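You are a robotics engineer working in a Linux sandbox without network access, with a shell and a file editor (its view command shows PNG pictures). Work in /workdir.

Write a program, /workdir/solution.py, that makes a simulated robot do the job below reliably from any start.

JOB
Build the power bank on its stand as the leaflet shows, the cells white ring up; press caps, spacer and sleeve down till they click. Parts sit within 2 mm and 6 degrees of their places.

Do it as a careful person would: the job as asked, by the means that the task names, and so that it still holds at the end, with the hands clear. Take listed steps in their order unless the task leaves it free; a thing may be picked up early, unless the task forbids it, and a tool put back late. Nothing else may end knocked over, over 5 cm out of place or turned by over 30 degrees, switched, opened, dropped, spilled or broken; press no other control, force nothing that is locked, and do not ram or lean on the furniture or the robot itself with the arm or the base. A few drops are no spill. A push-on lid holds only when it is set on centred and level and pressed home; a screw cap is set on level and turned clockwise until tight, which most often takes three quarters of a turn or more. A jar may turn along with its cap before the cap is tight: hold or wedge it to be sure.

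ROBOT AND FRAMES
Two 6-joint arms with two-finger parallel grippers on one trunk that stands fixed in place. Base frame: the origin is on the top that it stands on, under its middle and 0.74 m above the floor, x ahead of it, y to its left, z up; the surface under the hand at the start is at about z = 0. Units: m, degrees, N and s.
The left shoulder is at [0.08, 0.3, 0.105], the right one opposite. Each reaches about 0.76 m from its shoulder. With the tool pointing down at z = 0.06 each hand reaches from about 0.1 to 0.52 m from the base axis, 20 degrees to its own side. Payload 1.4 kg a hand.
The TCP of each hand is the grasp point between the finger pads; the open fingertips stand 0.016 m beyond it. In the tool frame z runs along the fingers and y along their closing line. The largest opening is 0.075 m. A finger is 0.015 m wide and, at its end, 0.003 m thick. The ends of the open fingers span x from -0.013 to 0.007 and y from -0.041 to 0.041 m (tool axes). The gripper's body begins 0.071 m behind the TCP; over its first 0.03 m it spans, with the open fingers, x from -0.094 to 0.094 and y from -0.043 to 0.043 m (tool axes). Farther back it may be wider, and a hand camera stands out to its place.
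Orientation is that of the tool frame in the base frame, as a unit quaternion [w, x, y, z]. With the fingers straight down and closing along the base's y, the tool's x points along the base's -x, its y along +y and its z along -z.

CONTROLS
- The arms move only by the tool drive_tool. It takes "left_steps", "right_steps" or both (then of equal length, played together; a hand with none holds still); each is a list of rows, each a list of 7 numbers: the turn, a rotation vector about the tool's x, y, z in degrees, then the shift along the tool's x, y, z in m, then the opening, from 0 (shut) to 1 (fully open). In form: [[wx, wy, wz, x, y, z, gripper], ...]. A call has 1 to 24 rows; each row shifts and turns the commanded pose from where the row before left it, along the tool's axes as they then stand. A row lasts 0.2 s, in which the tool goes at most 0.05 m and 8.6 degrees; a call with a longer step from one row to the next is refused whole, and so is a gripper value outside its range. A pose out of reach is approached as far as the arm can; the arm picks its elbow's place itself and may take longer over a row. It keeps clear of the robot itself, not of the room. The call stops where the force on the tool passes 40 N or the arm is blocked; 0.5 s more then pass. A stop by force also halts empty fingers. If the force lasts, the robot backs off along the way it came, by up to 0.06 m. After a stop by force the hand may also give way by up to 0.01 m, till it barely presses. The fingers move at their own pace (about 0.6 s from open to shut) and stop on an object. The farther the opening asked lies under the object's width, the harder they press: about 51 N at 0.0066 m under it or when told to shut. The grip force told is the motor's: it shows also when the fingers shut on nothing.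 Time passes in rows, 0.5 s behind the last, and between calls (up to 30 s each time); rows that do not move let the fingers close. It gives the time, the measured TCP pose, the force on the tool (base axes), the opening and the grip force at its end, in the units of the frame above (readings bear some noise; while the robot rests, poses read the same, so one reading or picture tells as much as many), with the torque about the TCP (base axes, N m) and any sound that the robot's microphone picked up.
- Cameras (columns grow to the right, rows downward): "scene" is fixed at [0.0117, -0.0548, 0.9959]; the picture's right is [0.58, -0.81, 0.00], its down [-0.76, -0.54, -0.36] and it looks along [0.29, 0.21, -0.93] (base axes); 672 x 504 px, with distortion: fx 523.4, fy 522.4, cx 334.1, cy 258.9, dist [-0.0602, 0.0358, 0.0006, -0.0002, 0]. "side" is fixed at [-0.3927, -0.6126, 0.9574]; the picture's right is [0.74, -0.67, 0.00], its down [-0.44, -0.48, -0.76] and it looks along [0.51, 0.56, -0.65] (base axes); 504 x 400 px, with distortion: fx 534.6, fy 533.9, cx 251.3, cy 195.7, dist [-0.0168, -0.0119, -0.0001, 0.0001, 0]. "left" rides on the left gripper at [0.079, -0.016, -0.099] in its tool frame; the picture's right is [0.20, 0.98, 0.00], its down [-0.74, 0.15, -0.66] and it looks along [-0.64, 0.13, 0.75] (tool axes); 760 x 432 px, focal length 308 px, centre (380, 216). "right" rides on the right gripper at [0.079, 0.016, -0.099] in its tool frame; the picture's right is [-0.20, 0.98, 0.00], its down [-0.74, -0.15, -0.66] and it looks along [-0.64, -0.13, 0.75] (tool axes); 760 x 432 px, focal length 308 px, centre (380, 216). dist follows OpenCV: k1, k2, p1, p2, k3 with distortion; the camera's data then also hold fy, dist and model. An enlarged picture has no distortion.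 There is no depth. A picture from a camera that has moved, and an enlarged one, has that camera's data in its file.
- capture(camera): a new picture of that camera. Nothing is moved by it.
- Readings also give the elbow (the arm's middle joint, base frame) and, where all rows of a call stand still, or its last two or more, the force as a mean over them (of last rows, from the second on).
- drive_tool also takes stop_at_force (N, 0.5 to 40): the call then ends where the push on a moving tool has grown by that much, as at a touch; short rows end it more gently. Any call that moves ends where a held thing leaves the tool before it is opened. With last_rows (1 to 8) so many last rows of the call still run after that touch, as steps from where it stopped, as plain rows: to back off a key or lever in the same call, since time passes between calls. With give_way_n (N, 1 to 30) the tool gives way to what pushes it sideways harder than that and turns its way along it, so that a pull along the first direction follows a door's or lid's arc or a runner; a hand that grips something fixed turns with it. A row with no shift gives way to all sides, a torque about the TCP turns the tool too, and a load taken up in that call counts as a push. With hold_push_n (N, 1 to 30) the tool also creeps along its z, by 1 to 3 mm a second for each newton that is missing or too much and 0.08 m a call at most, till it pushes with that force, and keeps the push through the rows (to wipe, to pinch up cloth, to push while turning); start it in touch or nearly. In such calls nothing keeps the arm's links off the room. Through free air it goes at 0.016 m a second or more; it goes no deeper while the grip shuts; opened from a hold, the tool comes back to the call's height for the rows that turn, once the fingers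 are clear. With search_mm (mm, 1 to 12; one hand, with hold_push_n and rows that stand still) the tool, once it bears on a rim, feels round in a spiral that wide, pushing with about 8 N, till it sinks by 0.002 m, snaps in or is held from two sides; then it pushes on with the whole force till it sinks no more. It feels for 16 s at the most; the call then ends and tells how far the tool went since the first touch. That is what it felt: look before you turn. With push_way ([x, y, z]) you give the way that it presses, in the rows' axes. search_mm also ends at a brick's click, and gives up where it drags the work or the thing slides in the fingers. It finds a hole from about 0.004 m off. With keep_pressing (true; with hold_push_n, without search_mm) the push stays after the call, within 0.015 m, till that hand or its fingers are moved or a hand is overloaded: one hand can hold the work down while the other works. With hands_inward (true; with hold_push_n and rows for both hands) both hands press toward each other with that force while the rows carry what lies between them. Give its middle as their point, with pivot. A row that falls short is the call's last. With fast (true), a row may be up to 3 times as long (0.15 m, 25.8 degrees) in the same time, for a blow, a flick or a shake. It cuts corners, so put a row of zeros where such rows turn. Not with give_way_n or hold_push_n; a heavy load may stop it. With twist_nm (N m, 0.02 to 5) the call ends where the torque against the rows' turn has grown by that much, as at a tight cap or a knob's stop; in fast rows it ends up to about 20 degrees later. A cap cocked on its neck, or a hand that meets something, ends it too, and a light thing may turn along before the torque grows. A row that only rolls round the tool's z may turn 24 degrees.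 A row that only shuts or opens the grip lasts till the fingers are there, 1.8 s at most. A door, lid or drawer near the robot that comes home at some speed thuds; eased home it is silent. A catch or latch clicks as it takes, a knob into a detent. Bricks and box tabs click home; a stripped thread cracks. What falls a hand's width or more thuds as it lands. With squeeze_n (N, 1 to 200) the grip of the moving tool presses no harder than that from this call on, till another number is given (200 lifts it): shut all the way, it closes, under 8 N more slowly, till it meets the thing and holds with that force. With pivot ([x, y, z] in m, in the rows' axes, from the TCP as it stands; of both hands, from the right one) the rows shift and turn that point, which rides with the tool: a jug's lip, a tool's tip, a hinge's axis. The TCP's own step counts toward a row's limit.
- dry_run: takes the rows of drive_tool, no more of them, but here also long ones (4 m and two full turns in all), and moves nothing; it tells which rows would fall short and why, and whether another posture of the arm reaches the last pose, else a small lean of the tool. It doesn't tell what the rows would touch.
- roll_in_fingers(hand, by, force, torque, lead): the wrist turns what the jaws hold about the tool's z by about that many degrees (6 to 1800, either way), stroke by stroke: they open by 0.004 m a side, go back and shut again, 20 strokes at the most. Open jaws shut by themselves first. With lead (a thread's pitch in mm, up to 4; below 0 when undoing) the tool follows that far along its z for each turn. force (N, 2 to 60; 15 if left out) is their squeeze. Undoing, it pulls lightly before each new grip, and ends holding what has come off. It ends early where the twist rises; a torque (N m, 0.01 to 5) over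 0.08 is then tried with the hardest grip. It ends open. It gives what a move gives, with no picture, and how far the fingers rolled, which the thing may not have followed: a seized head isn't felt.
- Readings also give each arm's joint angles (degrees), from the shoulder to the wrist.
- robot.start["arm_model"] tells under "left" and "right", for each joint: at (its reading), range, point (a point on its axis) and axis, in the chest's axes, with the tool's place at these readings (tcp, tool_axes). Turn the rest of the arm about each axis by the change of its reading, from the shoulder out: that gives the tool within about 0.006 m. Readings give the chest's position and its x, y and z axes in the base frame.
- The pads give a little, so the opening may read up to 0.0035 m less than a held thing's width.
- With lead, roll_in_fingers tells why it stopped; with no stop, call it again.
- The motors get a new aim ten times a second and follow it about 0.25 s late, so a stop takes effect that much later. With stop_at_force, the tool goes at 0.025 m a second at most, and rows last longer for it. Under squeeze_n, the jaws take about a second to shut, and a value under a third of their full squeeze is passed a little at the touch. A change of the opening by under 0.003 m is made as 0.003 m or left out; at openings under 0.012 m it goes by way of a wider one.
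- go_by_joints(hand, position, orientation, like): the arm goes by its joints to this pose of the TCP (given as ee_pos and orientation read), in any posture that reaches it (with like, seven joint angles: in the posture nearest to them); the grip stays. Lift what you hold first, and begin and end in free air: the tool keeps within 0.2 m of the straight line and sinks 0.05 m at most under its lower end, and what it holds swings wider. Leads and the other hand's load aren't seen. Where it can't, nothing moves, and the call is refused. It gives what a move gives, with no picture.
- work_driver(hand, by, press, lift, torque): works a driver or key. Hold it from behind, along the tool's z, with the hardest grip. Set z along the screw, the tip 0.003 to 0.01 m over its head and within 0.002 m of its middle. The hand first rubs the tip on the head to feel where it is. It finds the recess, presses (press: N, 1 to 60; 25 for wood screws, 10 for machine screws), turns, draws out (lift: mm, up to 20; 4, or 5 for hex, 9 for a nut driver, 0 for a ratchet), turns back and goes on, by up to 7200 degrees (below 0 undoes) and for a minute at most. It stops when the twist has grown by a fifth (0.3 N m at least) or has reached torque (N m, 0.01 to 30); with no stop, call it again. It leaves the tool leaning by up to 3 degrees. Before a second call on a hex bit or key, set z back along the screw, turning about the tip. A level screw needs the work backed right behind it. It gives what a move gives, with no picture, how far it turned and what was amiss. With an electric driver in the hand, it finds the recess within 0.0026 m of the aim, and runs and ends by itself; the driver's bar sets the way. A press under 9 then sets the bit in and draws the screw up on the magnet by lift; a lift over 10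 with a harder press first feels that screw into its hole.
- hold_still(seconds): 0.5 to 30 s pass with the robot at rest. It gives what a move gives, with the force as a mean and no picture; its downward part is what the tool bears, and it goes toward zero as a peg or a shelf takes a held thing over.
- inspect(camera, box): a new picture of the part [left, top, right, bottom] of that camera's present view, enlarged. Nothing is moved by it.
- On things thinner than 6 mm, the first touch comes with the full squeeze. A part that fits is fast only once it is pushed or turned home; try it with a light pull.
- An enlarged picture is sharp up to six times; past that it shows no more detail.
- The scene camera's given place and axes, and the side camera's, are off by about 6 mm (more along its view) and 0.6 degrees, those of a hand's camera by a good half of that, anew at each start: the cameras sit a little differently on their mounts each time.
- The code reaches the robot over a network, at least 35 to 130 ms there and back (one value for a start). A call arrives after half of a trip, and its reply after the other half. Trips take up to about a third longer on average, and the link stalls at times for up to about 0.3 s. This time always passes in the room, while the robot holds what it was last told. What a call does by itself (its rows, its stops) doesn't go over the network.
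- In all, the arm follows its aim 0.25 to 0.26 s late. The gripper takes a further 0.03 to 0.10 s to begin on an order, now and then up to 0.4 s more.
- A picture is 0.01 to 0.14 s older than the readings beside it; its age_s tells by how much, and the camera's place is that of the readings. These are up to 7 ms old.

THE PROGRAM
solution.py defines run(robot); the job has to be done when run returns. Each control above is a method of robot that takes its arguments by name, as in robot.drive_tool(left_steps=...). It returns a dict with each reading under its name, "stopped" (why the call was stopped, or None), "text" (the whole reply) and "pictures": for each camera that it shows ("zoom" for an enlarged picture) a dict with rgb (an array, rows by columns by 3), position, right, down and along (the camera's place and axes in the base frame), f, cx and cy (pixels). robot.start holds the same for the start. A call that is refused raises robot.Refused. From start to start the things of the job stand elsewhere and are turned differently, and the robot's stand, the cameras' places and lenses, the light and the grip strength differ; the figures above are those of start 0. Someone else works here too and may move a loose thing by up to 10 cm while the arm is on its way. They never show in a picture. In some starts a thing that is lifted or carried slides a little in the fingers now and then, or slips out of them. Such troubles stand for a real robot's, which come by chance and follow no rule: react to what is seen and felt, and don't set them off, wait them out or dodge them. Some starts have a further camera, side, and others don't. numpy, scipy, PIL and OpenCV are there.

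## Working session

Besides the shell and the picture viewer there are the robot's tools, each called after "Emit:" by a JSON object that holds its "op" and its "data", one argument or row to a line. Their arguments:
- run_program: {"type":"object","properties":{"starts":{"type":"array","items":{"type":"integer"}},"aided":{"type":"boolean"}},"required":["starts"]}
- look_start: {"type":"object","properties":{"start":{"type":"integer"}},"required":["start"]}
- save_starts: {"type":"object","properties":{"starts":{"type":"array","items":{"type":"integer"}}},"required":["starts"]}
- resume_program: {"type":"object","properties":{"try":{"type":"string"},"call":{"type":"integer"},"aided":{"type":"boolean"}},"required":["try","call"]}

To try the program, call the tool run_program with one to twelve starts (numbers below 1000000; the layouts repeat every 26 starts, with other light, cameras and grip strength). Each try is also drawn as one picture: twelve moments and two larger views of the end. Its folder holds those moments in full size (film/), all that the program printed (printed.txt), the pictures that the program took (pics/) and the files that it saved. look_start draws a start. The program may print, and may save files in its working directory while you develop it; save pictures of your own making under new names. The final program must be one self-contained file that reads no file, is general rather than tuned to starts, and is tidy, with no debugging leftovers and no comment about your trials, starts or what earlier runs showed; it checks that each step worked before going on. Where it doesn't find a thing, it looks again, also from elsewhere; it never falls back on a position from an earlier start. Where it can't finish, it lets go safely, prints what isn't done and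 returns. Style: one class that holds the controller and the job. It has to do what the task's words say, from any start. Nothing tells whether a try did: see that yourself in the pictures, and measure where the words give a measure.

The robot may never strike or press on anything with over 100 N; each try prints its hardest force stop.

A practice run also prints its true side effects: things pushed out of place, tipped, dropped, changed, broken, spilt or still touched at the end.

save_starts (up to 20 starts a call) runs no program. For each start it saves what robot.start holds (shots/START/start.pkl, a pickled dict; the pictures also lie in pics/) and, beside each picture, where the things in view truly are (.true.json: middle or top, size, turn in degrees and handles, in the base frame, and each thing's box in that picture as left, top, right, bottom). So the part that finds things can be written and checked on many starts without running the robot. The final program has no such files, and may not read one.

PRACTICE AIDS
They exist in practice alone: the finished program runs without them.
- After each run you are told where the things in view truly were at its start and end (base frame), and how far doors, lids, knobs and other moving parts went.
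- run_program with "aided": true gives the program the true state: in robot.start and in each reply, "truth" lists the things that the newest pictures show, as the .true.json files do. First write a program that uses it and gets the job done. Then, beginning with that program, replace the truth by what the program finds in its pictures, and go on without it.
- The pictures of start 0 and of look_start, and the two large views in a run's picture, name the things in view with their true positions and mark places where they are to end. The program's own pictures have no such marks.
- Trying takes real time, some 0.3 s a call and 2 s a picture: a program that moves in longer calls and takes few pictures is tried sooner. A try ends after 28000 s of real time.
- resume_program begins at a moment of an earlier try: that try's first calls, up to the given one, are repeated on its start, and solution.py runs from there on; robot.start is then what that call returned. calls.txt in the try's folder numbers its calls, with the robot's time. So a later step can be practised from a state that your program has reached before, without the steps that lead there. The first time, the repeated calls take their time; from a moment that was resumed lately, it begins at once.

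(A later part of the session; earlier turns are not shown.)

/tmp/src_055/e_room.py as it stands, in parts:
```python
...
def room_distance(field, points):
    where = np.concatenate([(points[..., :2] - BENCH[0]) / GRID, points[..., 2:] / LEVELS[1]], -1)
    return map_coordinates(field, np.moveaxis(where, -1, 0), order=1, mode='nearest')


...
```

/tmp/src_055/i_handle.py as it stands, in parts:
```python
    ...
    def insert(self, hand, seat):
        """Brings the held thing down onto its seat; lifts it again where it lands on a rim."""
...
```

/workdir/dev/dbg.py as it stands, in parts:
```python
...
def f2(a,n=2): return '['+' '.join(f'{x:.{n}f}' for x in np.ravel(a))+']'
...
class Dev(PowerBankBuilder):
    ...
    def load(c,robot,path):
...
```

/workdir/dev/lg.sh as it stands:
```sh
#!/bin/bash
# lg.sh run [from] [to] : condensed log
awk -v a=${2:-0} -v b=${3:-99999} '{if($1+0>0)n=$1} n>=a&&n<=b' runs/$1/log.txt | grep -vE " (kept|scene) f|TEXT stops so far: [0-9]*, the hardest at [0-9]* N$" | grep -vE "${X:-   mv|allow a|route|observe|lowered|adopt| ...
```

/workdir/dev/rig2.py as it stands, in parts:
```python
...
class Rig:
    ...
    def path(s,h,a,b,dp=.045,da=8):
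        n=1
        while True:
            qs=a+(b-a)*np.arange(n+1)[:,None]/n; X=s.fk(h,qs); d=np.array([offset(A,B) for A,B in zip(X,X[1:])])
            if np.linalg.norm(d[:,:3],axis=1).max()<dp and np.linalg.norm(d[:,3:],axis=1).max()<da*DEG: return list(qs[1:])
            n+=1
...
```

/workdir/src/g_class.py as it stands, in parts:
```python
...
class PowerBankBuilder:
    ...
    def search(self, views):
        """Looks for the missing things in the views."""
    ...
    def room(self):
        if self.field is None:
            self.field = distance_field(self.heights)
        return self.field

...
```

```bash
cd /workdir; ls runs/055_start93/ | head -50; cat dev/ext.py; cat src/b_arm.py src/e_room.py
```

```text
calls.txt
film
film.png
log.txt
moves.pkl
obs.pkl
pics
printed.txt
solution.py
state_close163.pkl
state_close170.pkl
state_close198.pkl
state_close244.pkl
state_close273.pkl
state_close280.pkl
state_close311.pkl
state_close335.pkl
state_close344.pkl
state_close351.pkl
state_close379.pkl
state_close450.pkl
state_close477.pkl
state_footcap1.pkl
state_plate1.pkl
state_search157.pkl
state_search192.pkl
state_search220.pkl
state_search238.pkl
state_search267.pkl
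state_search305.pkl
state_search329.pkl
state_search36.pkl
state_search373.pkl
state_search402.pkl
state_search424.pkl
state_search444.pkl
state_search471.pkl
state_search64.pkl
state_survey.pkl
view000.jpg
view001.jpg
view002.jpg
view003.jpg
view004.jpg
view005.jpg
view006.jpg
view007.jpg
view008.jpg
view009.jpg
view010.jpg
import sys; sys.path.insert(0,"/workdir/dev")
from mock import *
# re-does the colour search of an examination, then identify (the close views stay where they were)
for path in sys.argv[1:]:
    b=Dev.load(None,path); k,poses,u=b.extra; t=b.things[k]; b.note=lambda *a:None
    region=np.c_[apply(poses[0],t.shape.middle)[:2]+[[-.08],[.08]],[0,.03+b.stack_height()]]
    P=likely_poses(b.sights(b.views[:2]+b.views[4:],t),t.shape,t.part.rests,region,.004)[:3]
    ok=PowerBankBuilder.identify(b,t,[X for X,_ in P],b.views[2:4]); X=b.pose(t)
    print(path[5:].replace('_start','s').replace('/state_close',' ')[:-4],t.kind,'true',u and (f2(np.array(u['centre'])*1e3,0),u.get('tilt')),'old',f2(apply(poses[0],t.shape.middle)*1e3,0),'new',f2(apply(P[0][0],t.shape.middle)*1e3,0),'%.2f'%P[0][1],ok,f2(apply(X,t.shape.middle)*1e3,0),'%.0f'%(tilt_of(X)/DEG),flush=True)


# ---------------------------------------------------------------- the arms

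UPPER_ARM, FOREARM, WRIST_LINK = 0.264, np.array([0.245, 0.0, 0.06]), 0.074
SHOULDER = np.array([0.02, 0.0, 0.1051])
WRIST_TO_TCP, WRIST_MOTOR = np.array([0.044, 0.0, 0.1662]), np.array([0.0, 0.0, 0.05])
TOOL_AT_ZERO = np.array([[0.0, 0.0, 1.0], [0.0, 1.0, 0.0], [-1.0, 0.0, 0.0]])
BASES = {'left': np.array([0.06, 0.3, 0.0]), 'right': np.array([0.06, -0.3, 0.0])}
OPEN = 0.075
LIMITS = np.array([[-145, -86, -84, -87, -86, -116], [145, 115, 82, 87, 86, 116]]) * DEG
STRETCHED = np.array([-180, -180, -58, -180, -180, -180]) * DEG


def about(axis, angle):
    """Rotation matrices about the x (0), y (1) or z (2) axis for an array of angles."""
    R = np.zeros(np.shape(angle) + (3, 3))
    i, j = (axis + 1) % 3, (axis + 2) % 3
    R[..., axis, axis] = 1
    R[..., i, i] = R[..., j, j] = np.cos(angle)
    R[..., j, i] = np.sin(angle)
    R[..., i, j] = -R[..., j, i]
    return R


def chain(base, q):
    """Tool poses and the shoulder, elbow, forearm end, wrist and wrist motor points for arrays of joint angles."""
    q = np.asarray(q)
    R = about(2, q[..., 0])
    joints = [base + R @ SHOULDER]
    for k, link in ((1, EZ * UPPER_ARM), (2, FOREARM), (3, EX * WRIST_LINK)):
        R = R @ about(1, q[..., k])
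        joints.append(joints[-1] + R @ link)
    joints.append(joints[-1] + R @ WRIST_MOTOR)
    R = R @ about(2, q[..., 4]) @ about(0, q[..., 5]) @ TOOL_AT_ZERO
    X = np.zeros(q.shape[:-1] + (4, 4))
    X[..., :3, :3], X[..., :3, 3], X[..., 3, 3] = R, joints[3] + R @ WRIST_TO_TCP, 1
    return X, np.stack(joints, -2)


def forward(base, q):
    return chain(base, q)[0]


def inverse(base, X):
    """Joint angles (elbow up) for arrays of tool poses; NaN where the arm is too short."""
    R = X[..., :3, :3]
    w = X[..., :3, 3] - R @ WRIST_TO_TCP - base
    q1 = np.arctan2(w[..., 1], w[..., 0])
    M = about(2, -q1) @ R @ TOOL_AT_ZERO.T
    pitch = np.arctan2(-M[..., 2, 0], M[..., 0, 0])
    a = np.hypot(w[..., 0], w[..., 1]) - WRIST_LINK * np.cos(pitch) - SHOULDER[0]
    b = w[..., 2] + WRIST_LINK * np.sin(pitch) - SHOULDER[2]
    fore = np.linalg.norm(FOREARM)
    c = (a * a + b * b - UPPER_ARM ** 2 - fore ** 2) / (2 * UPPER_ARM * fore)
    bend = np.arccos(np.where(np.abs(c) < 0.98, c, np.nan))
    q2 = np.arctan2(a, b) - np.arctan2(fore * np.sin(bend), UPPER_ARM + fore * np.cos(bend))
    q3 = bend - np.arctan2(FOREARM[0], FOREARM[2])
    return np.stack([q1, q2, q3, pitch - q2 - q3, np.arcsin(np.clip(M[..., 1, 0], -1, 1)),
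                     np.arctan2(-M[..., 1, 2], M[..., 1, 1])], -1)


def slack(q):
    """Distance of the joint angles from their nearest limit; negative where they are out of reach."""
    return np.nan_to_num(np.minimum(q - LIMITS[0], LIMITS[1] - q).min(-1), nan=-1.0)


def steps(base, path):
    """The tool's shifts and turns from each posture to the next."""
    X = forward(base, path)
    return np.array([offset(A, B) for A, B in zip(X, X[1:])])


def strides(base, path):
    """The lengths of those shifts and turns, as shares of a comfortable row."""
    return np.linalg.norm(steps(base, path).reshape(-1, 2, 3), axis=2) / [0.045, 8 * DEG]


def jacobian(base, q):
    """Motion of the tool along and about its own axes for each joint."""
    X = forward(base, np.vstack([q, q + 1e-5 * np.eye(6)]))
    return np.array([offset(X[0], Y) for Y in X[1:]]).T / 1e-5


# ---------------------------------------------------------------- the room

GRID = 6 * MM
LEVELS = np.arange(0, 0.34, 0.01)
COLUMNS = np.stack(np.meshgrid(*(np.arange(a, b, GRID) for a, b in BENCH.T), indexing='ij'), -1)
FEET = np.dstack([COLUMNS, np.zeros(COLUMNS.shape[:2])])
FIXTURES = [(shift(), 0.05, 0.03), (shift(), 0.025, 1.0)] + [(frame(p=base), 0.04, 0.15) for base in BASES.values()]
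BASE_BOX, UPPER_ARM_RADIUS, POLE_CONE = np.array([0.041, 0.116, 0.057]), 0.053, (0.068, 0.36)
ARM_BALLS = np.array([(0.45, 0.55, 0, 0, 0, 0.04), (0, 1, 0, 0, 0, 0.05), (0, 0.75, 0.25, 0, 0, 0.04), (0, 0.5, 0.5, 0, 0, 0.04),
                      (0, 0.25, 0.75, 0, 0, 0.04), (0, 0, 1, 0, 0, 0.045), (0, 0, 0, 0, 1, 0.048)])
ROUGH_HAND = np.array([(0, 0, -10, 45, 0), (-15, 0, -60, 55, 0), (-65, 0, -60, 55, 0), (65, 0, -95, 35, 0),
                       (-44, 0, -125, 35, 0), (-44, 0, -185, 42, 0)]) * MM
HAND_CORNERS = np.array([(x, y, z) for x, w, z in ((97, 25, -88), (-95, 45, -45), (7, 45, -55), (-80, 20, -200))
                         for y in (-w, w)]) * MM


def free_heights(view, eye, ground):
    """For each column of the bench, the lowest level through which the view sees bare ground."""
    to_camera = inv(eye)
    feet = apply(to_camera, FEET).astype(np.float32)
    heights = np.full(COLUMNS.shape[:2], np.inf)
    for z in LEVELS[LEVELS < eye[2, 3] - 0.03][::-1]:
        heights[lookup(view, ground, feet + (z * to_camera[:3, 2]).astype(np.float32))] = z
    return heights


def distance_field(heights):
    """Distances to whatever stands on the bench. What no view looks through is taken to lean back
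    like the leaflets; a row in which no table shows is a wall."""
    heights = heights.copy()
    x, y = COLUMNS[..., 0], COLUMNS[..., 1]
    bare = heights == 0
    far_edge = np.where(bare, x, -np.inf).max(0)
    behind = np.maximum(x - np.maximum(grey_opening(far_edge, 25), 0.42), 0)
    heights = np.minimum(heights, np.maximum(0.03 + 2.2 * behind, np.where(x < 0.4, 0.06, 0.13 * (x < far_edge))))
    heights[(x < 0) | (np.min([np.hypot(*(COLUMNS - X[:2, 3]).T).T for X, _, _ in FIXTURES], 0) < 0.1)] = 0
    heights[y > y[:, bare.sum(0) > 10].max() - GRID] = np.inf
    across = np.stack([cv2.distanceTransform((heights <= z).astype(np.uint8), cv2.DIST_L2, 5) for z in LEVELS], -1)
    across = np.minimum(across, 100) * GRID
    return np.stack([np.hypot(across, np.maximum(z - LEVELS - 0.005, 0)).min(-1) for z in LEVELS], -1) - np.maximum(
        heights[..., None].clip(0, 1) - LEVELS, 0) / 3


def room_distance(field, points):
    where = np.concatenate([(points[..., :2] - BENCH[0]) / GRID, points[..., 2:] / LEVELS[1]], -1)
    return map_coordinates(field, np.moveaxis(where, -1, 0), order=1, mode='nearest')


def prism_distance(X, high, radius, points):
    """Signed distance of points from an upright prism with rounded corners that stands with its middle at pose X."""
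    p = apply(inv(X), points)
    a, b = np.abs(p[..., 0]) - high[0] + radius, np.abs(p[..., 1]) - high[1] + radius
    side = np.hypot(np.maximum(a, 0), np.maximum(b, 0)) + np.minimum(np.maximum(a, b), 0) - radius
    up = np.abs(p[..., 2] - high[2] / 2) - high[2] / 2
    return np.hypot(np.maximum(side, 0), np.maximum(up, 0)) + np.minimum(np.maximum(side, up), 0)


def hand_balls(hand, width):
    """Balls (x, y, z, radius, room to spare) that cover the gripper and the way of its closing fingers, in the tool's axes."""
    finger = np.array([(x, y, z, r, spare) for xs, y, z, r, spare in (
        ((-3, 4), 1.4, 14.5, 1.5, 0), ((-11, -3, 5), 2, 6, 2, 0), ((-18, -7, 4), 3, -3, 3, 0),
        ((-29, -14, 1), 6, -16, 6, 1), ((-45, -24, -3), 11, -32, 11, 3), ((-80, -45, -8), 14, -50, 14, 4)) for x in xs]) * MM
    body = [(x, y, -64, 18, 5) for x in (-77, -44, -11) for y in (-27, 0, 27)]
    body += [(-29, 0, -16, 6, 1), (-45, 0, -32, 11, 3), (-80, 0, -50, 14, 4),
             (79, -16 * np.sign(hand.base[1]), -99, 20, 5), (50, 0, -90, 16, 5), (20, 0, -85, 16, 5),
             (-44, 0, -100, 30, 6), (-44, 0, -135, 30, 6), (-44, 0, -166, 36, 8), (-44, 0, -200, 36, 8)]
    finger[:, 1] += width / 2
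    return np.vstack([finger, finger * [1, -1, 1, 1, 1], np.array(body) * MM])


def placed(X, balls):
    """The centres of the balls for arrays of tool poses."""
    return balls[:, :3] @ np.swapaxes(X[..., :3, :3], -1, -2) + X[..., None, :3, 3]


def mount_distance(points):
    """Signed distance of points from the zones round the arms' bases and the pole that the robot keeps its hands out of."""
    over = np.array([np.abs(points - base) - BASE_BOX for base in BASES.values()])
    boxes = np.linalg.norm(np.maximum(over, 0), axis=-1) + np.minimum(over.max(-1), 0)
    return np.minimum(boxes.min(0), np.hypot(points[..., 0], points[..., 1]) - POLE_CONE[0] + POLE_CONE[1] * points[..., 2])


def body_room(hand, q):
    """How far the commanded postures keep the open hand from where the robot stops it for its own body's sake."""
    balls = hand_balls(hand, OPEN)
    X, joints = chain(hand.base, q)
    p, shoulder, arm = placed(X, balls), joints[..., :1, :], joints[..., 1:2, :] - joints[..., :1, :]
    along = np.clip(np.sum((p - shoulder) * arm, -1, keepdims=True) / UPPER_ARM ** 2, 0, 1)
    gap = np.linalg.norm(p - shoulder - along * arm, axis=-1) - UPPER_ARM_RADIUS
    return (np.minimum(gap, mount_distance(p)) - balls[:, 3]).min(-1)


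def load_balls(X, shape):
    """Balls on the surface of a held thing."""
    counts = np.ceil((shape.high - shape.low) / 0.028).astype(int) + 1
    r = 2 * MM
    points = list(itertools.product(*(np.linspace(a + r, b - r, n) for a, b, n in zip(shape.low, shape.high, counts))))
    return np.c_[apply(X, points), np.full(len(points), r), np.zeros(len(points))]


def arm_balls(base, q, carried):
    """Centres, radii and wanted spare room of the balls that the tool carries and of those on the arm."""
    X, joints = chain(base, q)
    return (np.concatenate([placed(X, carried), ARM_BALLS[:, :5] @ joints], -2), np.r_[carried[:, 3], ARM_BALLS[:, 5]],
            np.r_[carried[:, 4], np.full(len(ARM_BALLS), 0.01)])
```

```bash
cd /workdir; python3 dev/show.py 055_start93 173,175,201,203 "cols=2,gamma=.8"
```

```text
(no output)
```

View /workdir/v/a.png

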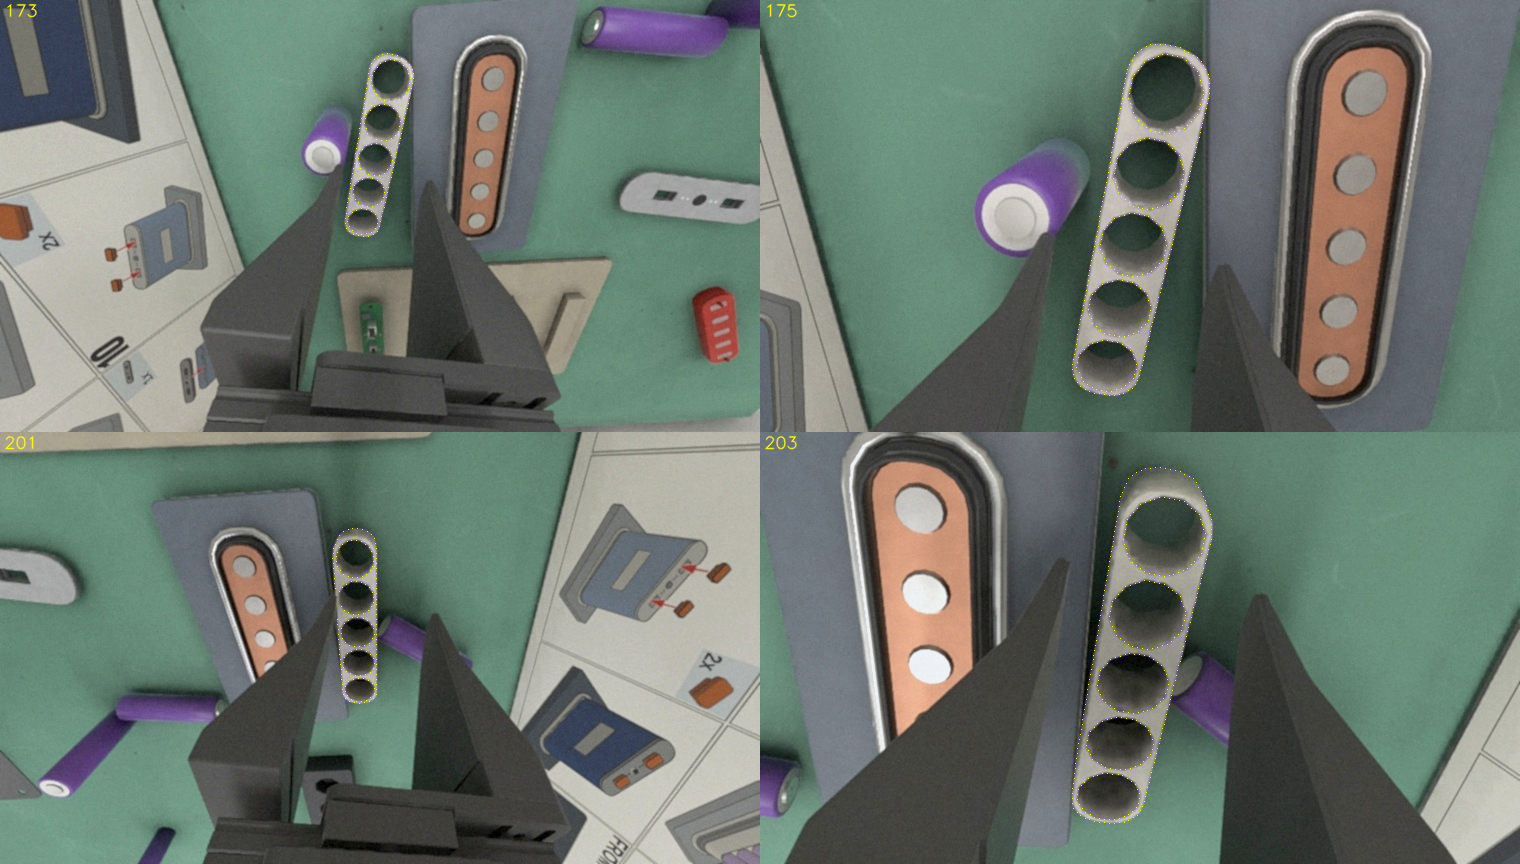

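```bash
cd /workdir; X="allow a|route|adopt|fingers|   mv" W=170 dev/lg.sh 055_start93 226 500 | grep -v "observe.*scene" | grep -v SNAP | head -120; python3 dev/show.py 055_start93 222,224,240,244,250,279 "cols=3,gamma=.8"
```

```text
238 rough spacer [513 255 21]
   TRUTH spacer [390 367 11] z [0.0, 0.022] yaw 88.0 tilt 180 | est [518 212 15] yaw -88 tilt 9
244 identify spacer 8:0/23 98:6/51 171:0/21 81:4/34 81:110/62 171:110/70 98:0/37 8:0/24 79:27/55 168:28/56 100:0/37 11:0/25 0r:0/22 90r:0/29 90r:0/39 126:81/63 143:123/77
244 IDENT True
   TRUTH spacer [390 367 11] z [0.0, 0.022] yaw 88.0 tilt 180 | est [540 190 15] yaw 88 tilt 36
244 PLAN spacer [534 190 6] tilt 36 right w22 skew [0 -18] tip [-10 1 11] lean 6 roll -62 cost 287.2 aside
251 observe spacer right f307 NO m0.16 s0.95 [15.3 8.8 -21.2 0.9 1.2 -2.3]
251 observe spacer right f307 NO m0.20 s1.00 [25.6 -0.5 -33.8 1.6 1.0 -3.1]
251 LOST spacer [540 190 15]
251 TROUBLE the spacer is not where it was
267 rough spacer [617 144 25]
267 rough spacer [511 236 26]
   TRUTH spacer [390 367 11] z [0.0, 0.022] yaw 88.0 tilt 180 | est [566 156 30] yaw 136 tilt 26
273 identify spacer 25:0/14 86:0/28 154:0/25 93:0/17 31:0/9 107:0/21 148:0/45 72:0/19 110:0/50 146:0/42 69:0/21 33:0/18 0r:0/7 90r:0/13 90r:0/8 90:2/50 177:0/45 89:9/53 2
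273 IDENT False
   TRUTH spacer [390 367 11] z [0.0, 0.022] yaw 88.0 tilt 180 | est [573 145 36] yaw -29 tilt 90
273 rough spacer [509 94 35]
   TRUTH spacer [390 367 11] z [0.0, 0.022] yaw 88.0 tilt 180 | est [527 174 15] yaw 96 tilt 65
280 identify spacer 65:143/75 155:22/44 114:0/42 24:0/40 12:0/20 89:0/49 167:0/25 90:0/49 14:0/32 76:108/75 165:53/62 103:108/75 0r:0/22 90r:49/55 90r:108/73 76:109/64 16
280 IDENT True
   TRUTH spacer [390 367 11] z [0.0, 0.022] yaw 88.0 tilt 180 | est [530 188 15] yaw -90 tilt 122
280 PLAN spacer [520 188 21] tilt 122 left w22 skew [0 -18] tip [0 0 11] lean 7 roll 59 cost 164.3 aside
283 observe spacer left f307 OK m0.89 s0.73 [-6.3 0.8 5.4 0.3 -0.1 0.0]
283 observe spacer left f307 OK m0.89 s0.73 [-6.0 0.8 5.5 0.0 0.1 0.0]
285 observe spacer left f523 OK m0.71 s0.92 [0.5 -0.9 -3.7 -3.1 0.8 -0.1]
286 lowered [-8.34 10.35 -9.57 -2.06 -0.12 0.28]
288 lowered [-8.10 12.17 -7.89 -1.28 -1.22 -1.06]
305 LOST sleeve [451 36 14]
305 rough sleeve [426 -53 22]
   TRUTH sleeve [446 42 15] z [0.0, 0.029] yaw -91.0 tilt 90 | est [429 -47 14] yaw -94 tilt 90
311 identify sleeve 89:725/83 90:418/69 88:0/29 91:0/29 87:0/30 92:0/33 0r:0/19 90r:801/83 90r:456/70 89:724/83 90:420/70 89:731/83 90:420/70
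311 IDENT True
   TRUTH sleeve [446 42 15] z [0.0, 0.029] yaw -91.0 tilt 90 | est [428 -48 15] yaw -95 tilt 90
311 PLAN spacer [523 192 21] tilt 124 left w22 skew [0 -18] tip [32 0 10] lean 1 roll 59 cost 182.8 aside
315 observe spacer left f307 NO m0.43 s0.37 [-4.1 -1.0 2.2 0.2 -3.2 -1.7]
315 observe spacer left f307 OK m0.74 s0.43 [-6.7 -8.5 28.1 0.7 -0.2 0.0]
315 LOST spacer [532 192 15]
315 TROUBLE the spacer is not where it was
329 rough spacer [515 -60 27]
   TRUTH spacer [390 367 11] z [0.0, 0.022] yaw 88.0 tilt 180 | est [528 -46 13] yaw 99 tilt 3
335 identify spacer 3:0/25 88:0/46 176:5/50 91:0/28 96:0/23 173:0/45 83:0/42 6:0/29 95:0/22 171:0/48 84:0/45 8:0/27 0r:0/26 90r:0/46 90r:0/20 89:0/19 178:0/45 90:0/44 1:0
335 IDENT False
   TRUTH spacer [390 367 11] z [0.0, 0.022] yaw 88.0 tilt 180 | est [528 -46 13] yaw 99 tilt 177
335 rough spacer [513 237 27]
   TRUTH spacer [390 367 11] z [0.0, 0.022] yaw 88.0 tilt 180 | est [525 195 16] yaw -89 tilt 10
344 identify spacer 10:0/39 80:112/76 169:0/43 99:109/75 8:0/27 81:113/76 171:0/45 98:113/76 11:0/38 86:0/31 168:0/45 93:0/38 0r:0/14 90r:108/73 90r:80/59 78:111/65 168:1
344 IDENT False
   TRUTH spacer [390 367 11] z [0.0, 0.022] yaw 88.0 tilt 180 | est [525 186 17] yaw -88 tilt 81
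344 rough spacer [402 368 17]
   TRUTH spacer [390 367 11] z [0.0, 0.022] yaw 88.0 tilt 180 | est [403 370 18] yaw -88 tilt 31
351 identify spacer 31:0/32 58:0/28 148:56/60 121:215/77 44:98/63 45:403/89 135:165/69 134:114/67 97:0/13 172:0/13 82:0/15 7:0/23 0r:777/90 90r:108/73 90r:12/51 0:709/90 
351 IDENT True
   TRUTH spacer [390 367 11] z [0.0, 0.022] yaw 88.0 tilt 180 | est [400 366 11] yaw -92 tilt 0
351 PLAN spacer [400 366 0] tilt 0 left w22 skew [0 0] tip [0 0 11] lean 10 roll -0 cost 7.7 seat 0/-1
351 WAYOUT spacer 10.88 left [-0 -140 0]
354 observe spacer left f307 OK m0.78 s1.00 [0.1 -0.2 0.4 -0.1 -0.0 0.0]
354 observe spacer left f307 OK m0.78 s1.00 [0.1 -0.3 0.4 -0.2 -0.0 0.0]
356 observe spacer left f714 OK m0.63 s1.00 [0.1 -0.2 -0.7 0.2 -0.1 -0.1]
357 lowered [0.16 -0.72 0.67 0.12 0.19 0.08]
359 raked [-0.02 2.20 -0.18 -0.21 -0.03 -0.60] -0.90
360 LOST spacer [400 226 11]
373 rough spacer [400 231 17]
   TRUTH spacer [392 238 11] z [0.0, 0.022] yaw 84.0 tilt 180 | est [403 236 12] yaw -97 tilt 14
379 identify spacer 13:963/94 76:4/50 166:210/100 103:96/71 1:963/94 88:8/51 178:59/62 91:26/56 45:0/37 44:48/56 134:74/63 135:53/59 0r:1057/94 90r:0/46 90r:120/72 0:973/
379 IDENT True
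   TRUTH spacer [392 238 11] z [0.0, 0.022] yaw 84.0 tilt 180 | est [399 235 11] yaw -97 tilt 0
379 PLAN spacer [399 235 0] tilt 0 left w22 skew [0 0] tip [0 0 11] lean 10 roll 0 cost 5.4 seat 0/-1
381 observe spacer left f307 OK m0.96 s1.00 [1.1 0.8 0.2 0.1 -0.1 -0.3]
383 observe spacer left f534 OK m0.93 s1.00 [-0.2 -0.6 -0.3 -0.3 0.1 -0.0]
384 lowered [0.43 -0.91 -5.39 -0.23 0.19 -0.03]
385 lowered [-1.12 -0.86 -5.51 -0.19 0.08 0.17]
386 lowered [-1.10 -0.78 -5.37 -0.09 0.09 0.25]
402 PLAN spacer [400 234 0] tilt 0 left w22 skew [0 0] tip [0 0 11] lean -20 roll -0 cost 7.3 seat 0/-1
404 observe spacer left f307 OK m0.97 s1.00 [-1.5 -0.3 0.0 0.4 -0.1 -0.1]
406 observe spacer left f516 OK m0.89 s1.00 [0.2 1.2 -0.3 0.5 -0.0 0.0]
407 lowered [2.29 3.40 -3.47 -0.80 0.32 -0.54]
409 lowered [2.70 1.52 -4.19 -0.01 0.63 -0.10]
424 PLAN spacer [400 233 0] tilt 0 left w22 skew [0 0] tip [0 0 10] lean 0 roll -0 cost 7.1 seat 0/-1
424 WAYOUT spacer 11.40 left [-0 -60 0]
426 observe spacer left f307 OK m0.96 s0.90 [0.6 0.3 0.4 -0.1 0.1 -0.0]
428 observe spacer left f738 OK m0.73 s0.90 [1.9 -0.4 -0.9 -0.2 -0.0 0.0]
429 lowered [-0.42 -0.09 1.17 0.05 -0.24 0.15]
430 raked [-0.51 3.56 -0.03 -0.59 0.18 -0.29] -0.40
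431 LOST spacer [400 174 11]
444 rough spacer [394 170 22]
   TRUTH spacer [392 189 11] z [0.0, 0.022] yaw 84.0 tilt 180 | est [401 183 13] yaw -95 tilt 20
450 identify spacer 20:812/88 69:0/44 159:68/59 110:156/77 3:421/88 92:0/40 176:121/64 87:79/60 40:400/86 50:0/38 139:53/61 129:143/68 0r:904/89 90r:0/39 90r:82/64 0:820/
450 IDENT True
   TRUTH spacer [392 189 11] z [0.0, 0.022] yaw 84.0 tilt 180 | est [398 185 11] yaw -98 tilt 0
450 PLAN spacer [398 185 0] tilt 0 left w22 skew [0 0] tip [0 0 12] lean 30 roll 0 cost 12.6 seat 0/1
450 WAYOUT spacer 17.68 left [-0 -60 0]
452 observe spacer left f307 OK m0.93 s0.87 [-0.2 0.8 -0.0 -0.2 0.0 0.1]
454 observe spacer left f754 OK m0.65 s0.84 [2.6 -1.2 0.1 -0.2 -0.1 -0.3]
456 lowered [0.65 -1.10 -0.76 0.08 -0.12 0.10]
457 raked [1.46 0.74 -0.12 0.13 0.21 -0.24] 0.20
458 LOST spacer [398 124 11]
471 rough spacer [406 138 12]
   TRUTH spacer [393 136 11] z [0.0, 0.022] yaw 82.0 tilt 180 | est [401 134 13] yaw -97 tilt 27
477 identify spacer 27:663/80 62:0/39 152:111/65 117:154/73 33:0/42 121:0/40 146:116/66 58:92/60 57:0/0 142:0/0 122:40/21 37:0/0 0r:744/80 90r:0/41 90r:50/64 0:663/80 89:
477 IDENT True
   TRUTH spacer [393 136 11] z [0.0, 0.022] yaw 82.0 tilt 180 | est [398 133 11] yaw -100 tilt 0
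477 PLAN spacer [398 133 0] tilt 0 left w22 skew [0 0] tip [0 0 11] lean -20 roll 0 cost 11.5 seat 0/-1
479 observe spacer left f307 OK m0.97 s0.99 [-2.4 -0.3 1.9 1.0 -0.2 -0.0]
481 observe spacer left f523 OK m0.75 s0.99 [0.7 1.3 1.0 0.1 -0.1 -0.0]
482 lowered [1.16 -0.06 -6.35 0.07 -0.01 -0.02]
483 lowered [0.65 -1.34 -6.89 0.25 0.14 0.35]
484 lowered [0.79 -1.20 -6.63 0.35 0.32 0.41]
485 lowered [0.83 -1.26 -6.51 0.34 0.95 0.72]
486 lowered [0.99 -1.03 -6.83 0.13 1.84 1.12]Traceback (most recent call last):
  File "/workdir/dev/show.py", line 25, in <module>
    a=sys.argv; show(a[1],[int(x) for x in a[2].split(',')],**eval('dict(%s)'%(a[3] if len(a)>3 else '')))
                ~~~~^^^^^^^^^^^^^^^^^^^^^^^^^^^^^^^^^^^^^^^^^^^^^^^^^^^^^^^^^^^^^^^^^^^^^^^^^^^^^^^^^^^^^^
  File "/workdir/dev/show.py", line 16, in show
    L=[o for o in O if o['n']==n and o['kind'] in MODELS]; v=oview(L[0]); L=[o for o in L if o['id']==L[0]['id']]
                                                                   ~^^^
IndexError: list index out of range
```

View /workdir/v/a.png

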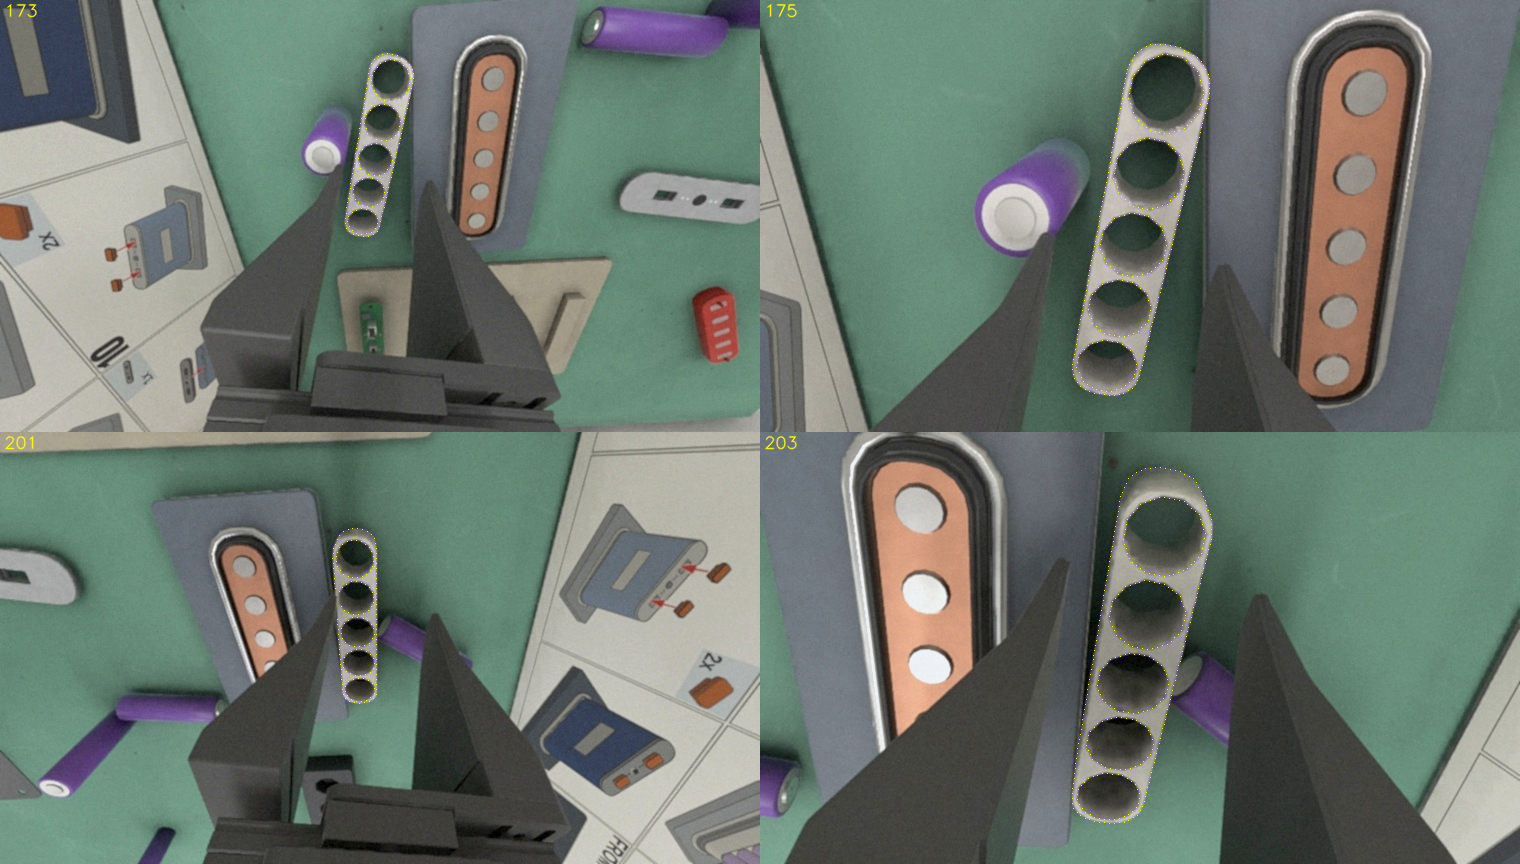

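```bash
cd /workdir; python3 dev/show.py 055_start93 222,224,383,406,481,283 "cols=3,gamma=.8"; cat src/c_shapes.py | head -60
```

```text
# ---------------------------------------------------------------- the parts

def model(bodies, loops=(), plain=False):
    """A thing as convex bodies and level loops on the first of them. Each comes with the colour
    weights under which its inside is brighter than its surroundings (None: its outline is unused).
    The bodies of a plain thing don't show against each other."""
    corners = np.vstack([points for points, _ in bodies])
    rounding = (corners.max(0)[:2].sum() - corners[:, :2].sum(1).max()) / (2 - np.sqrt(2))
    return Record(bodies=bodies, loops=loops, plain=plain, bounds=[planes(points) for points, _ in bodies],
                  corners=corners[ConvexHull(corners).vertices], low=corners.min(0), high=corners.max(0),
                  middle=(corners.min(0) + corners.max(0)) / 2, rounding=rounding)


def jaws(width):
    """Both fingers and the gripper's body in the tool's axes."""
    tip = [(5.8, 0, 16), (-4.6, 0, 16), (7, 1.7, 15.4), (6.8, 2.73, 15), (-4.6, 2, 15.4),
           (5, 0, -3), (-21.3, 0, -3), (6.8, 5.9, -3), (-19, 4, -3)]
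    root = [(7.5, 0, -2), (-21, 0, -2), (7.5, 6.5, -2), (-21, 6.5, -2), (-55, 0, -32),
            (7.5, 0, -57), (-95, 0, -45), (-95, 30, -45), (7.5, 31, -45), (7.5, 31, -57)]
    return model([((np.array(points) * MM + EY * (width / 2 + 0.18 * MM)) * [1, side, 1], weights)
                  for points, weights in ((tip, DARK), (root, None)) for side in (1, -1)] +
                 [(slab(104, 90, 1, -80, -56, x=-43, steps=1), None)])


DARK, LIGHT = (-0.25, -0.45, -0.3), (0.7, -0.1, 0.4)
ROW = np.arange(-2, 3) * 21.0
PINS, PORTS = (-47.0, 47.0), (-26.0, 26.0)
MODELS = {
    'stand': model([(slab(150.1, 80.1, 5.4, 13.4, 13.8), (-0.1, -0.9, 1))],
                   [(rounded(121, 37.4, 16.4, 17), (0.5, 0.5, 0)), (rounded(114.8, 30.8, 13.1, 16.5), (-0.5, -0.5, 0))]),
    'holder': model([(slab(167.4, 43, 3, 0, 16), DARK)], [(disc(11, 16, x, steps=8, phase=0.5), DARK) for x in ROW * 32 / 21]),
    'foot cap': model([(np.vstack([slab(113.4, 29.4, 12.6, 0, 4.5, 0.6), slab(109.6, 26, 11, 5, 9.8, 0.3)]),
                        (-0.4, -0.4, -0.2))]),
    'plate': model([(slab(105.2, 21.4, 8.8, 0, 1.2), (1, -0.6, -0.4))] +
                   [(np.vstack([disc(5.8, 1.2, x), disc(5.2, 3, x)]), (-0.9, 0.1, 0.8)) for x in ROW]),
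    'spacer': model([(slab(106.2, 22.2, 8.9, 0, 22, 0.25, steps=3), LIGHT)],
                    [(disc(9.8, 22, x, steps=12, phase=0.5), DARK) for x in ROW]),
    'cell': model([(np.vstack([disc(8.7, 0), disc(9.2, 0.5), disc(9.2, 63.4), disc(8.9, 63.8)]), (0.5, -1, 0.6)),
                   (np.vstack([disc(4.1, 64), disc(4.1, 65)]), None)], [(disc(7.33, 64.2), (0, 1, 0))]),
    'bridge': model([(slab(109.6, 25.4, 10.7, 0, 10.3, 1), (1, -1, 0))],
                    [(rounded(6.2, 12.2, 1, 10.4, x), (0, 0.5, 0.5)) for x in ROW]),
    'board': model([(slab(101.8, 18.5, 5.8, 0, 1.6), (-1, 0.7, -0.2))] +
                   [(slab(14.2, 6.6, 0.3, 1.6, 10.2, 0, x, steps=1), None) for x in PORTS],
                   [(disc(1.85, 1.6, x), (1, -0.6, 0)) for x in PINS] +
                   [(rounded(12.6, 5, 0.1, 10.2, x, steps=1), DARK) for x in PORTS]),
    'sleeve': model([(slab(113.4, 29.4, 12.6, 0, 86), (-0.4, -0.6, 1))] +
                    [(slab(60.4, 0.1, 0.01, 35.7, 54, y=y, steps=1), (0.6, 0, -0.6)) for y in (-14.65, 14.65)],
                    [(rounded(111, 27, 11.4, z), (0.3, 0, -1)) for z in (0, 86)]),
    'top cap': model([(slab(113.4, 29.4, 12.6, 3.2, 7, 0.45), (1, -0.6, 0.2)), (slab(109.6, 26, 11, 0, 3.2), None)],
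                     [(rounded(15.4, 7.4, 0.1, z, x, steps=1), DARK) for x in PORTS for z in (0, 7)] +
                     [(disc(4.5, 7.5), DARK), (rounded(109.6, 26, 11, 0), LIGHT)]),
    'dust cap': model([(slab(20, 12, 2.6, 5, 9, 0.4), (1, -0.4, -0.6)), (slab(13.7, 6, 0.5, 0, 5), (1, -0.4, -0.6))],
                      plain=True),
}
```

View /workdir/v/a.png

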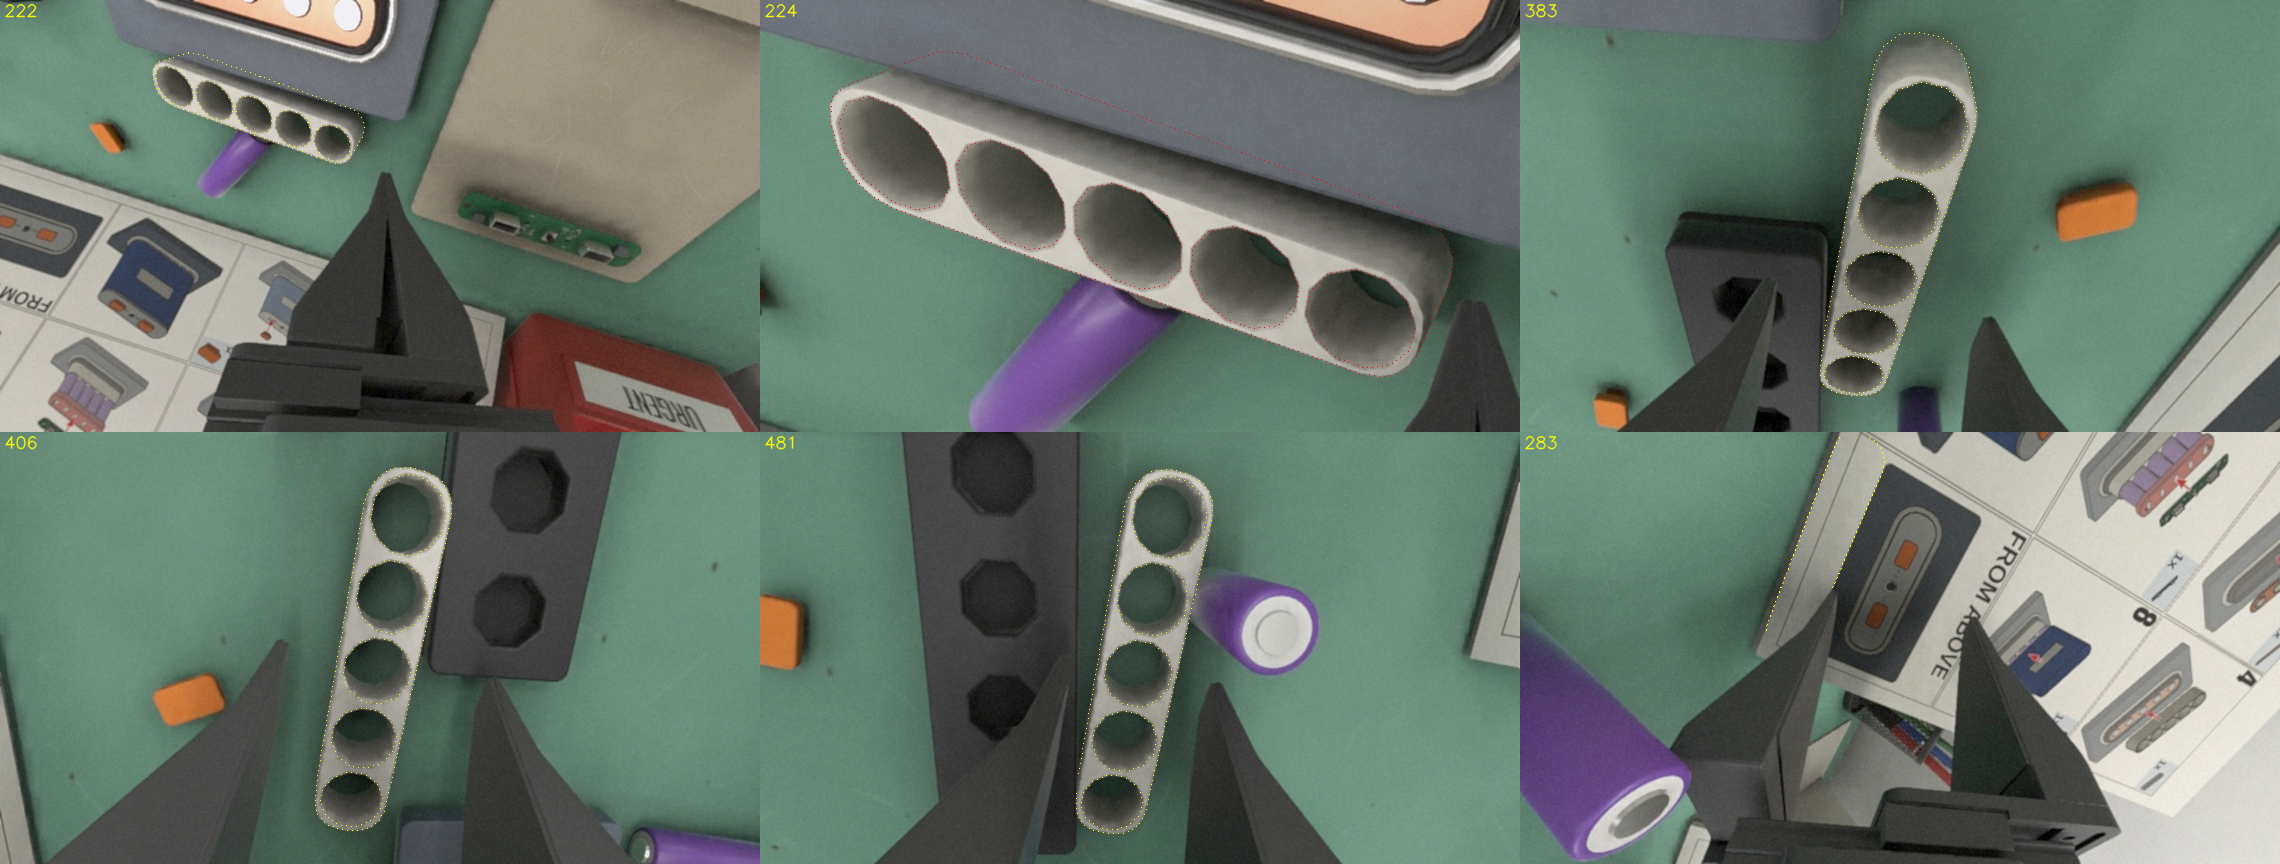

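```bash
cd /workdir; export OMP_NUM_THREADS=1; ls runs/05[0-5]*/state_close*.pkl | wc -l; cat > /tmp/idst.py <<'E'
import sys,glob,re; sys.path.insert(0,"/workdir/dev")
from mock import *
for d in sorted(glob.glob('/workdir/runs/05[0-5]_*')):
    try: L=open(d+'/log.txt').read().split('\n')
    except: continue
    for i,l in enumerate(L):
        m=re.match(r'(\d+) IDENT True',l)
        if not m: continue
        n=m.group(1); t=L[i+1]
        e=re.search(r'est \[(-?\d+) (-?\d+) (-?\d+)\] yaw (-?\d+) tilt (\d+)',t); u=re.search(r'TRUTH ([a-z ]+) \[(-?\d+) (-?\d+) (-?\d+)\]',t)
        if not e or not u: continue
        est=np.array([int(e.group(k)) for k in (1,2,3)])*1e-3; tr=np.array([int(u.group(k)) for k in (2,3,4)])*1e-3
        idl=[x for x in L[max(i-4,0):i] if ' identify ' in x]
        sc=max([(int(a),int(b)) for a,b in re.findall(r':(\d+)/(\d+)',idl[-1])]) if idl else None
        try: b=Dev.load(None,d+'/state_close%s.pkl'%n)
        except Exception as x: continue
        r=[room_distance(b.room(),est[None]+z*EZ)[0]*1e3 for z in (0,.02,.04)]
        err=np.linalg.norm(est-tr)*1e3
        if err>25 or r[0]<6 or u.group(1) in('spacer','top cap'): print(d[14:],n,u.group(1),f2(est*1e3,0),'tilt',e.group(5),'err %.0f'%err,sc,'room',f2(np.array(r),0),flush=True)
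E
python3 /tmp/idst.py 2>&1 | tail -70
```

```text
251
053_start71 339 bridge [102 426 6] tilt 0 err 5 (1157, 100) room [-5 3 15]
053_start71 488 top cap [311 483 5] tilt 4 err 197 (435, 75) room [130 132 135]
053_start71 518 top cap [314 489 4] tilt 1 err 4 (459, 74) room [132 134 137]
053_start71 597 top cap [220 476 11] tilt 178 err 137 (120, 72) room [41 44 44]
053_start71 641 top cap [107 550 7] tilt 11 err 5 (294, 74) room [65 69 78]
053_start71 719 top cap [235 475 30] tilt 168 err 152 (265, 90) room [59 59 61]
053_start71 764 top cap [110 546 5] tilt 4 err 6 (468, 77) room [61 64 73]
053_start71 789 top cap [111 545 6] tilt 7 err 8 (154, 73) room [60 63 72]
053_start71 815 top cap [111 548 5] tilt 4 err 7 (337, 73) room [63 66 74]
053_start71 889 top cap [112 548 4] tilt 4 err 8 (218, 73) room [62 65 73]
053_start71 978 top cap [380 463 5] tilt 8 err 5 (396, 74) room [79 79 79]
053_start71 1001 top cap [379 463 5] tilt 7 err 4 (337, 72) room [80 80 80]
054_start80 159 spacer [319 248 14] tilt 129 err 43 (184, 72) room [207 207 207]
054_start80 187 spacer [510 535 50] tilt 173 err 314 (399, 83) room [6 15 21]
054_start80 218 spacer [320 245 11] tilt 89 err 44 (215, 86) room [205 205 205]
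054_start80 246 spacer [549 543 32] tilt 150 err 338 (327, 81) room [-31 -24 -18]
054_start80 377 spacer [549 523 30] tilt 31 err 322 (302, 71) room [-32 -25 -18]
054_start81 1070 top cap [322 -47 4] tilt 0 err 8 (910, 100) room [178 178 178]
054_start82 129 spacer [395 285 18] tilt 8 err 9 (1416, 96) room [113 113 114]
054_start86 491 top cap [324 -175 5] tilt 6 err 19 (616, 100) room [159 159 161]
054_start86 542 top cap [317 -118 5] tilt 6 err 23 (453, 73) room [201 201 201]
054_start88 382 top cap [331 118 4] tilt 0 err 3 (591, 100) room [175 175 175]
054_start89 312 board [234 26 5] tilt 179 err 177 (663, 99) room [272 272 272]
054_start89 512 top cap [241 17 4] tilt 1 err 5 (805, 96) room [265 265 265]
054_start90 528 top cap [123 33 5] tilt 1 err 11 (604, 100) room [186 186 187]
055_start100 138 spacer [291 353 11] tilt 0 err 9 (1298, 99) room [201 203 206]
055_start101 353 spacer [319 131 36] tilt 1 err 3 (1112, 96) room [181 181 184]
055_start103 209 spacer [324 -259 11] tilt 89 err 28 (501, 89) room [109 109 109]
055_start93 163 spacer [408 358 11] tilt 0 err 148 (885, 92) room [104 104 104]
055_start93 244 spacer [540 190 15] tilt 36 err 232 (304, 77) room [-30 -23 -17]
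055_start93 280 spacer [530 188 15] tilt 122 err 227 (250, 81) room [-23 -16 -9]
055_start93 311 sleeve [428 -48 15] tilt 90 err 92 (801, 83) room [78 78 78]
055_start93 351 spacer [400 366 11] tilt 0 err 10 (777, 90) room [114 114 114]
055_start93 379 spacer [399 235 11] tilt 0 err 8 (1057, 94) room [113 113 113]
055_start93 450 spacer [398 185 11] tilt 0 err 7 (904, 89) room [114 114 114]
055_start93 477 spacer [398 133 11] tilt 0 err 6 (744, 80) room [116 116 116]
055_start95 128 spacer [179 30 11] tilt 90 err 6 (768, 95) room [190 190 191]
055_start96 153 spacer [242 108 11] tilt 0 err 2 (1412, 99) room [181 181 181]
055_start99 146 spacer [166 103 12] tilt 0 err 4 (1221, 99) room [271 271 272]
```

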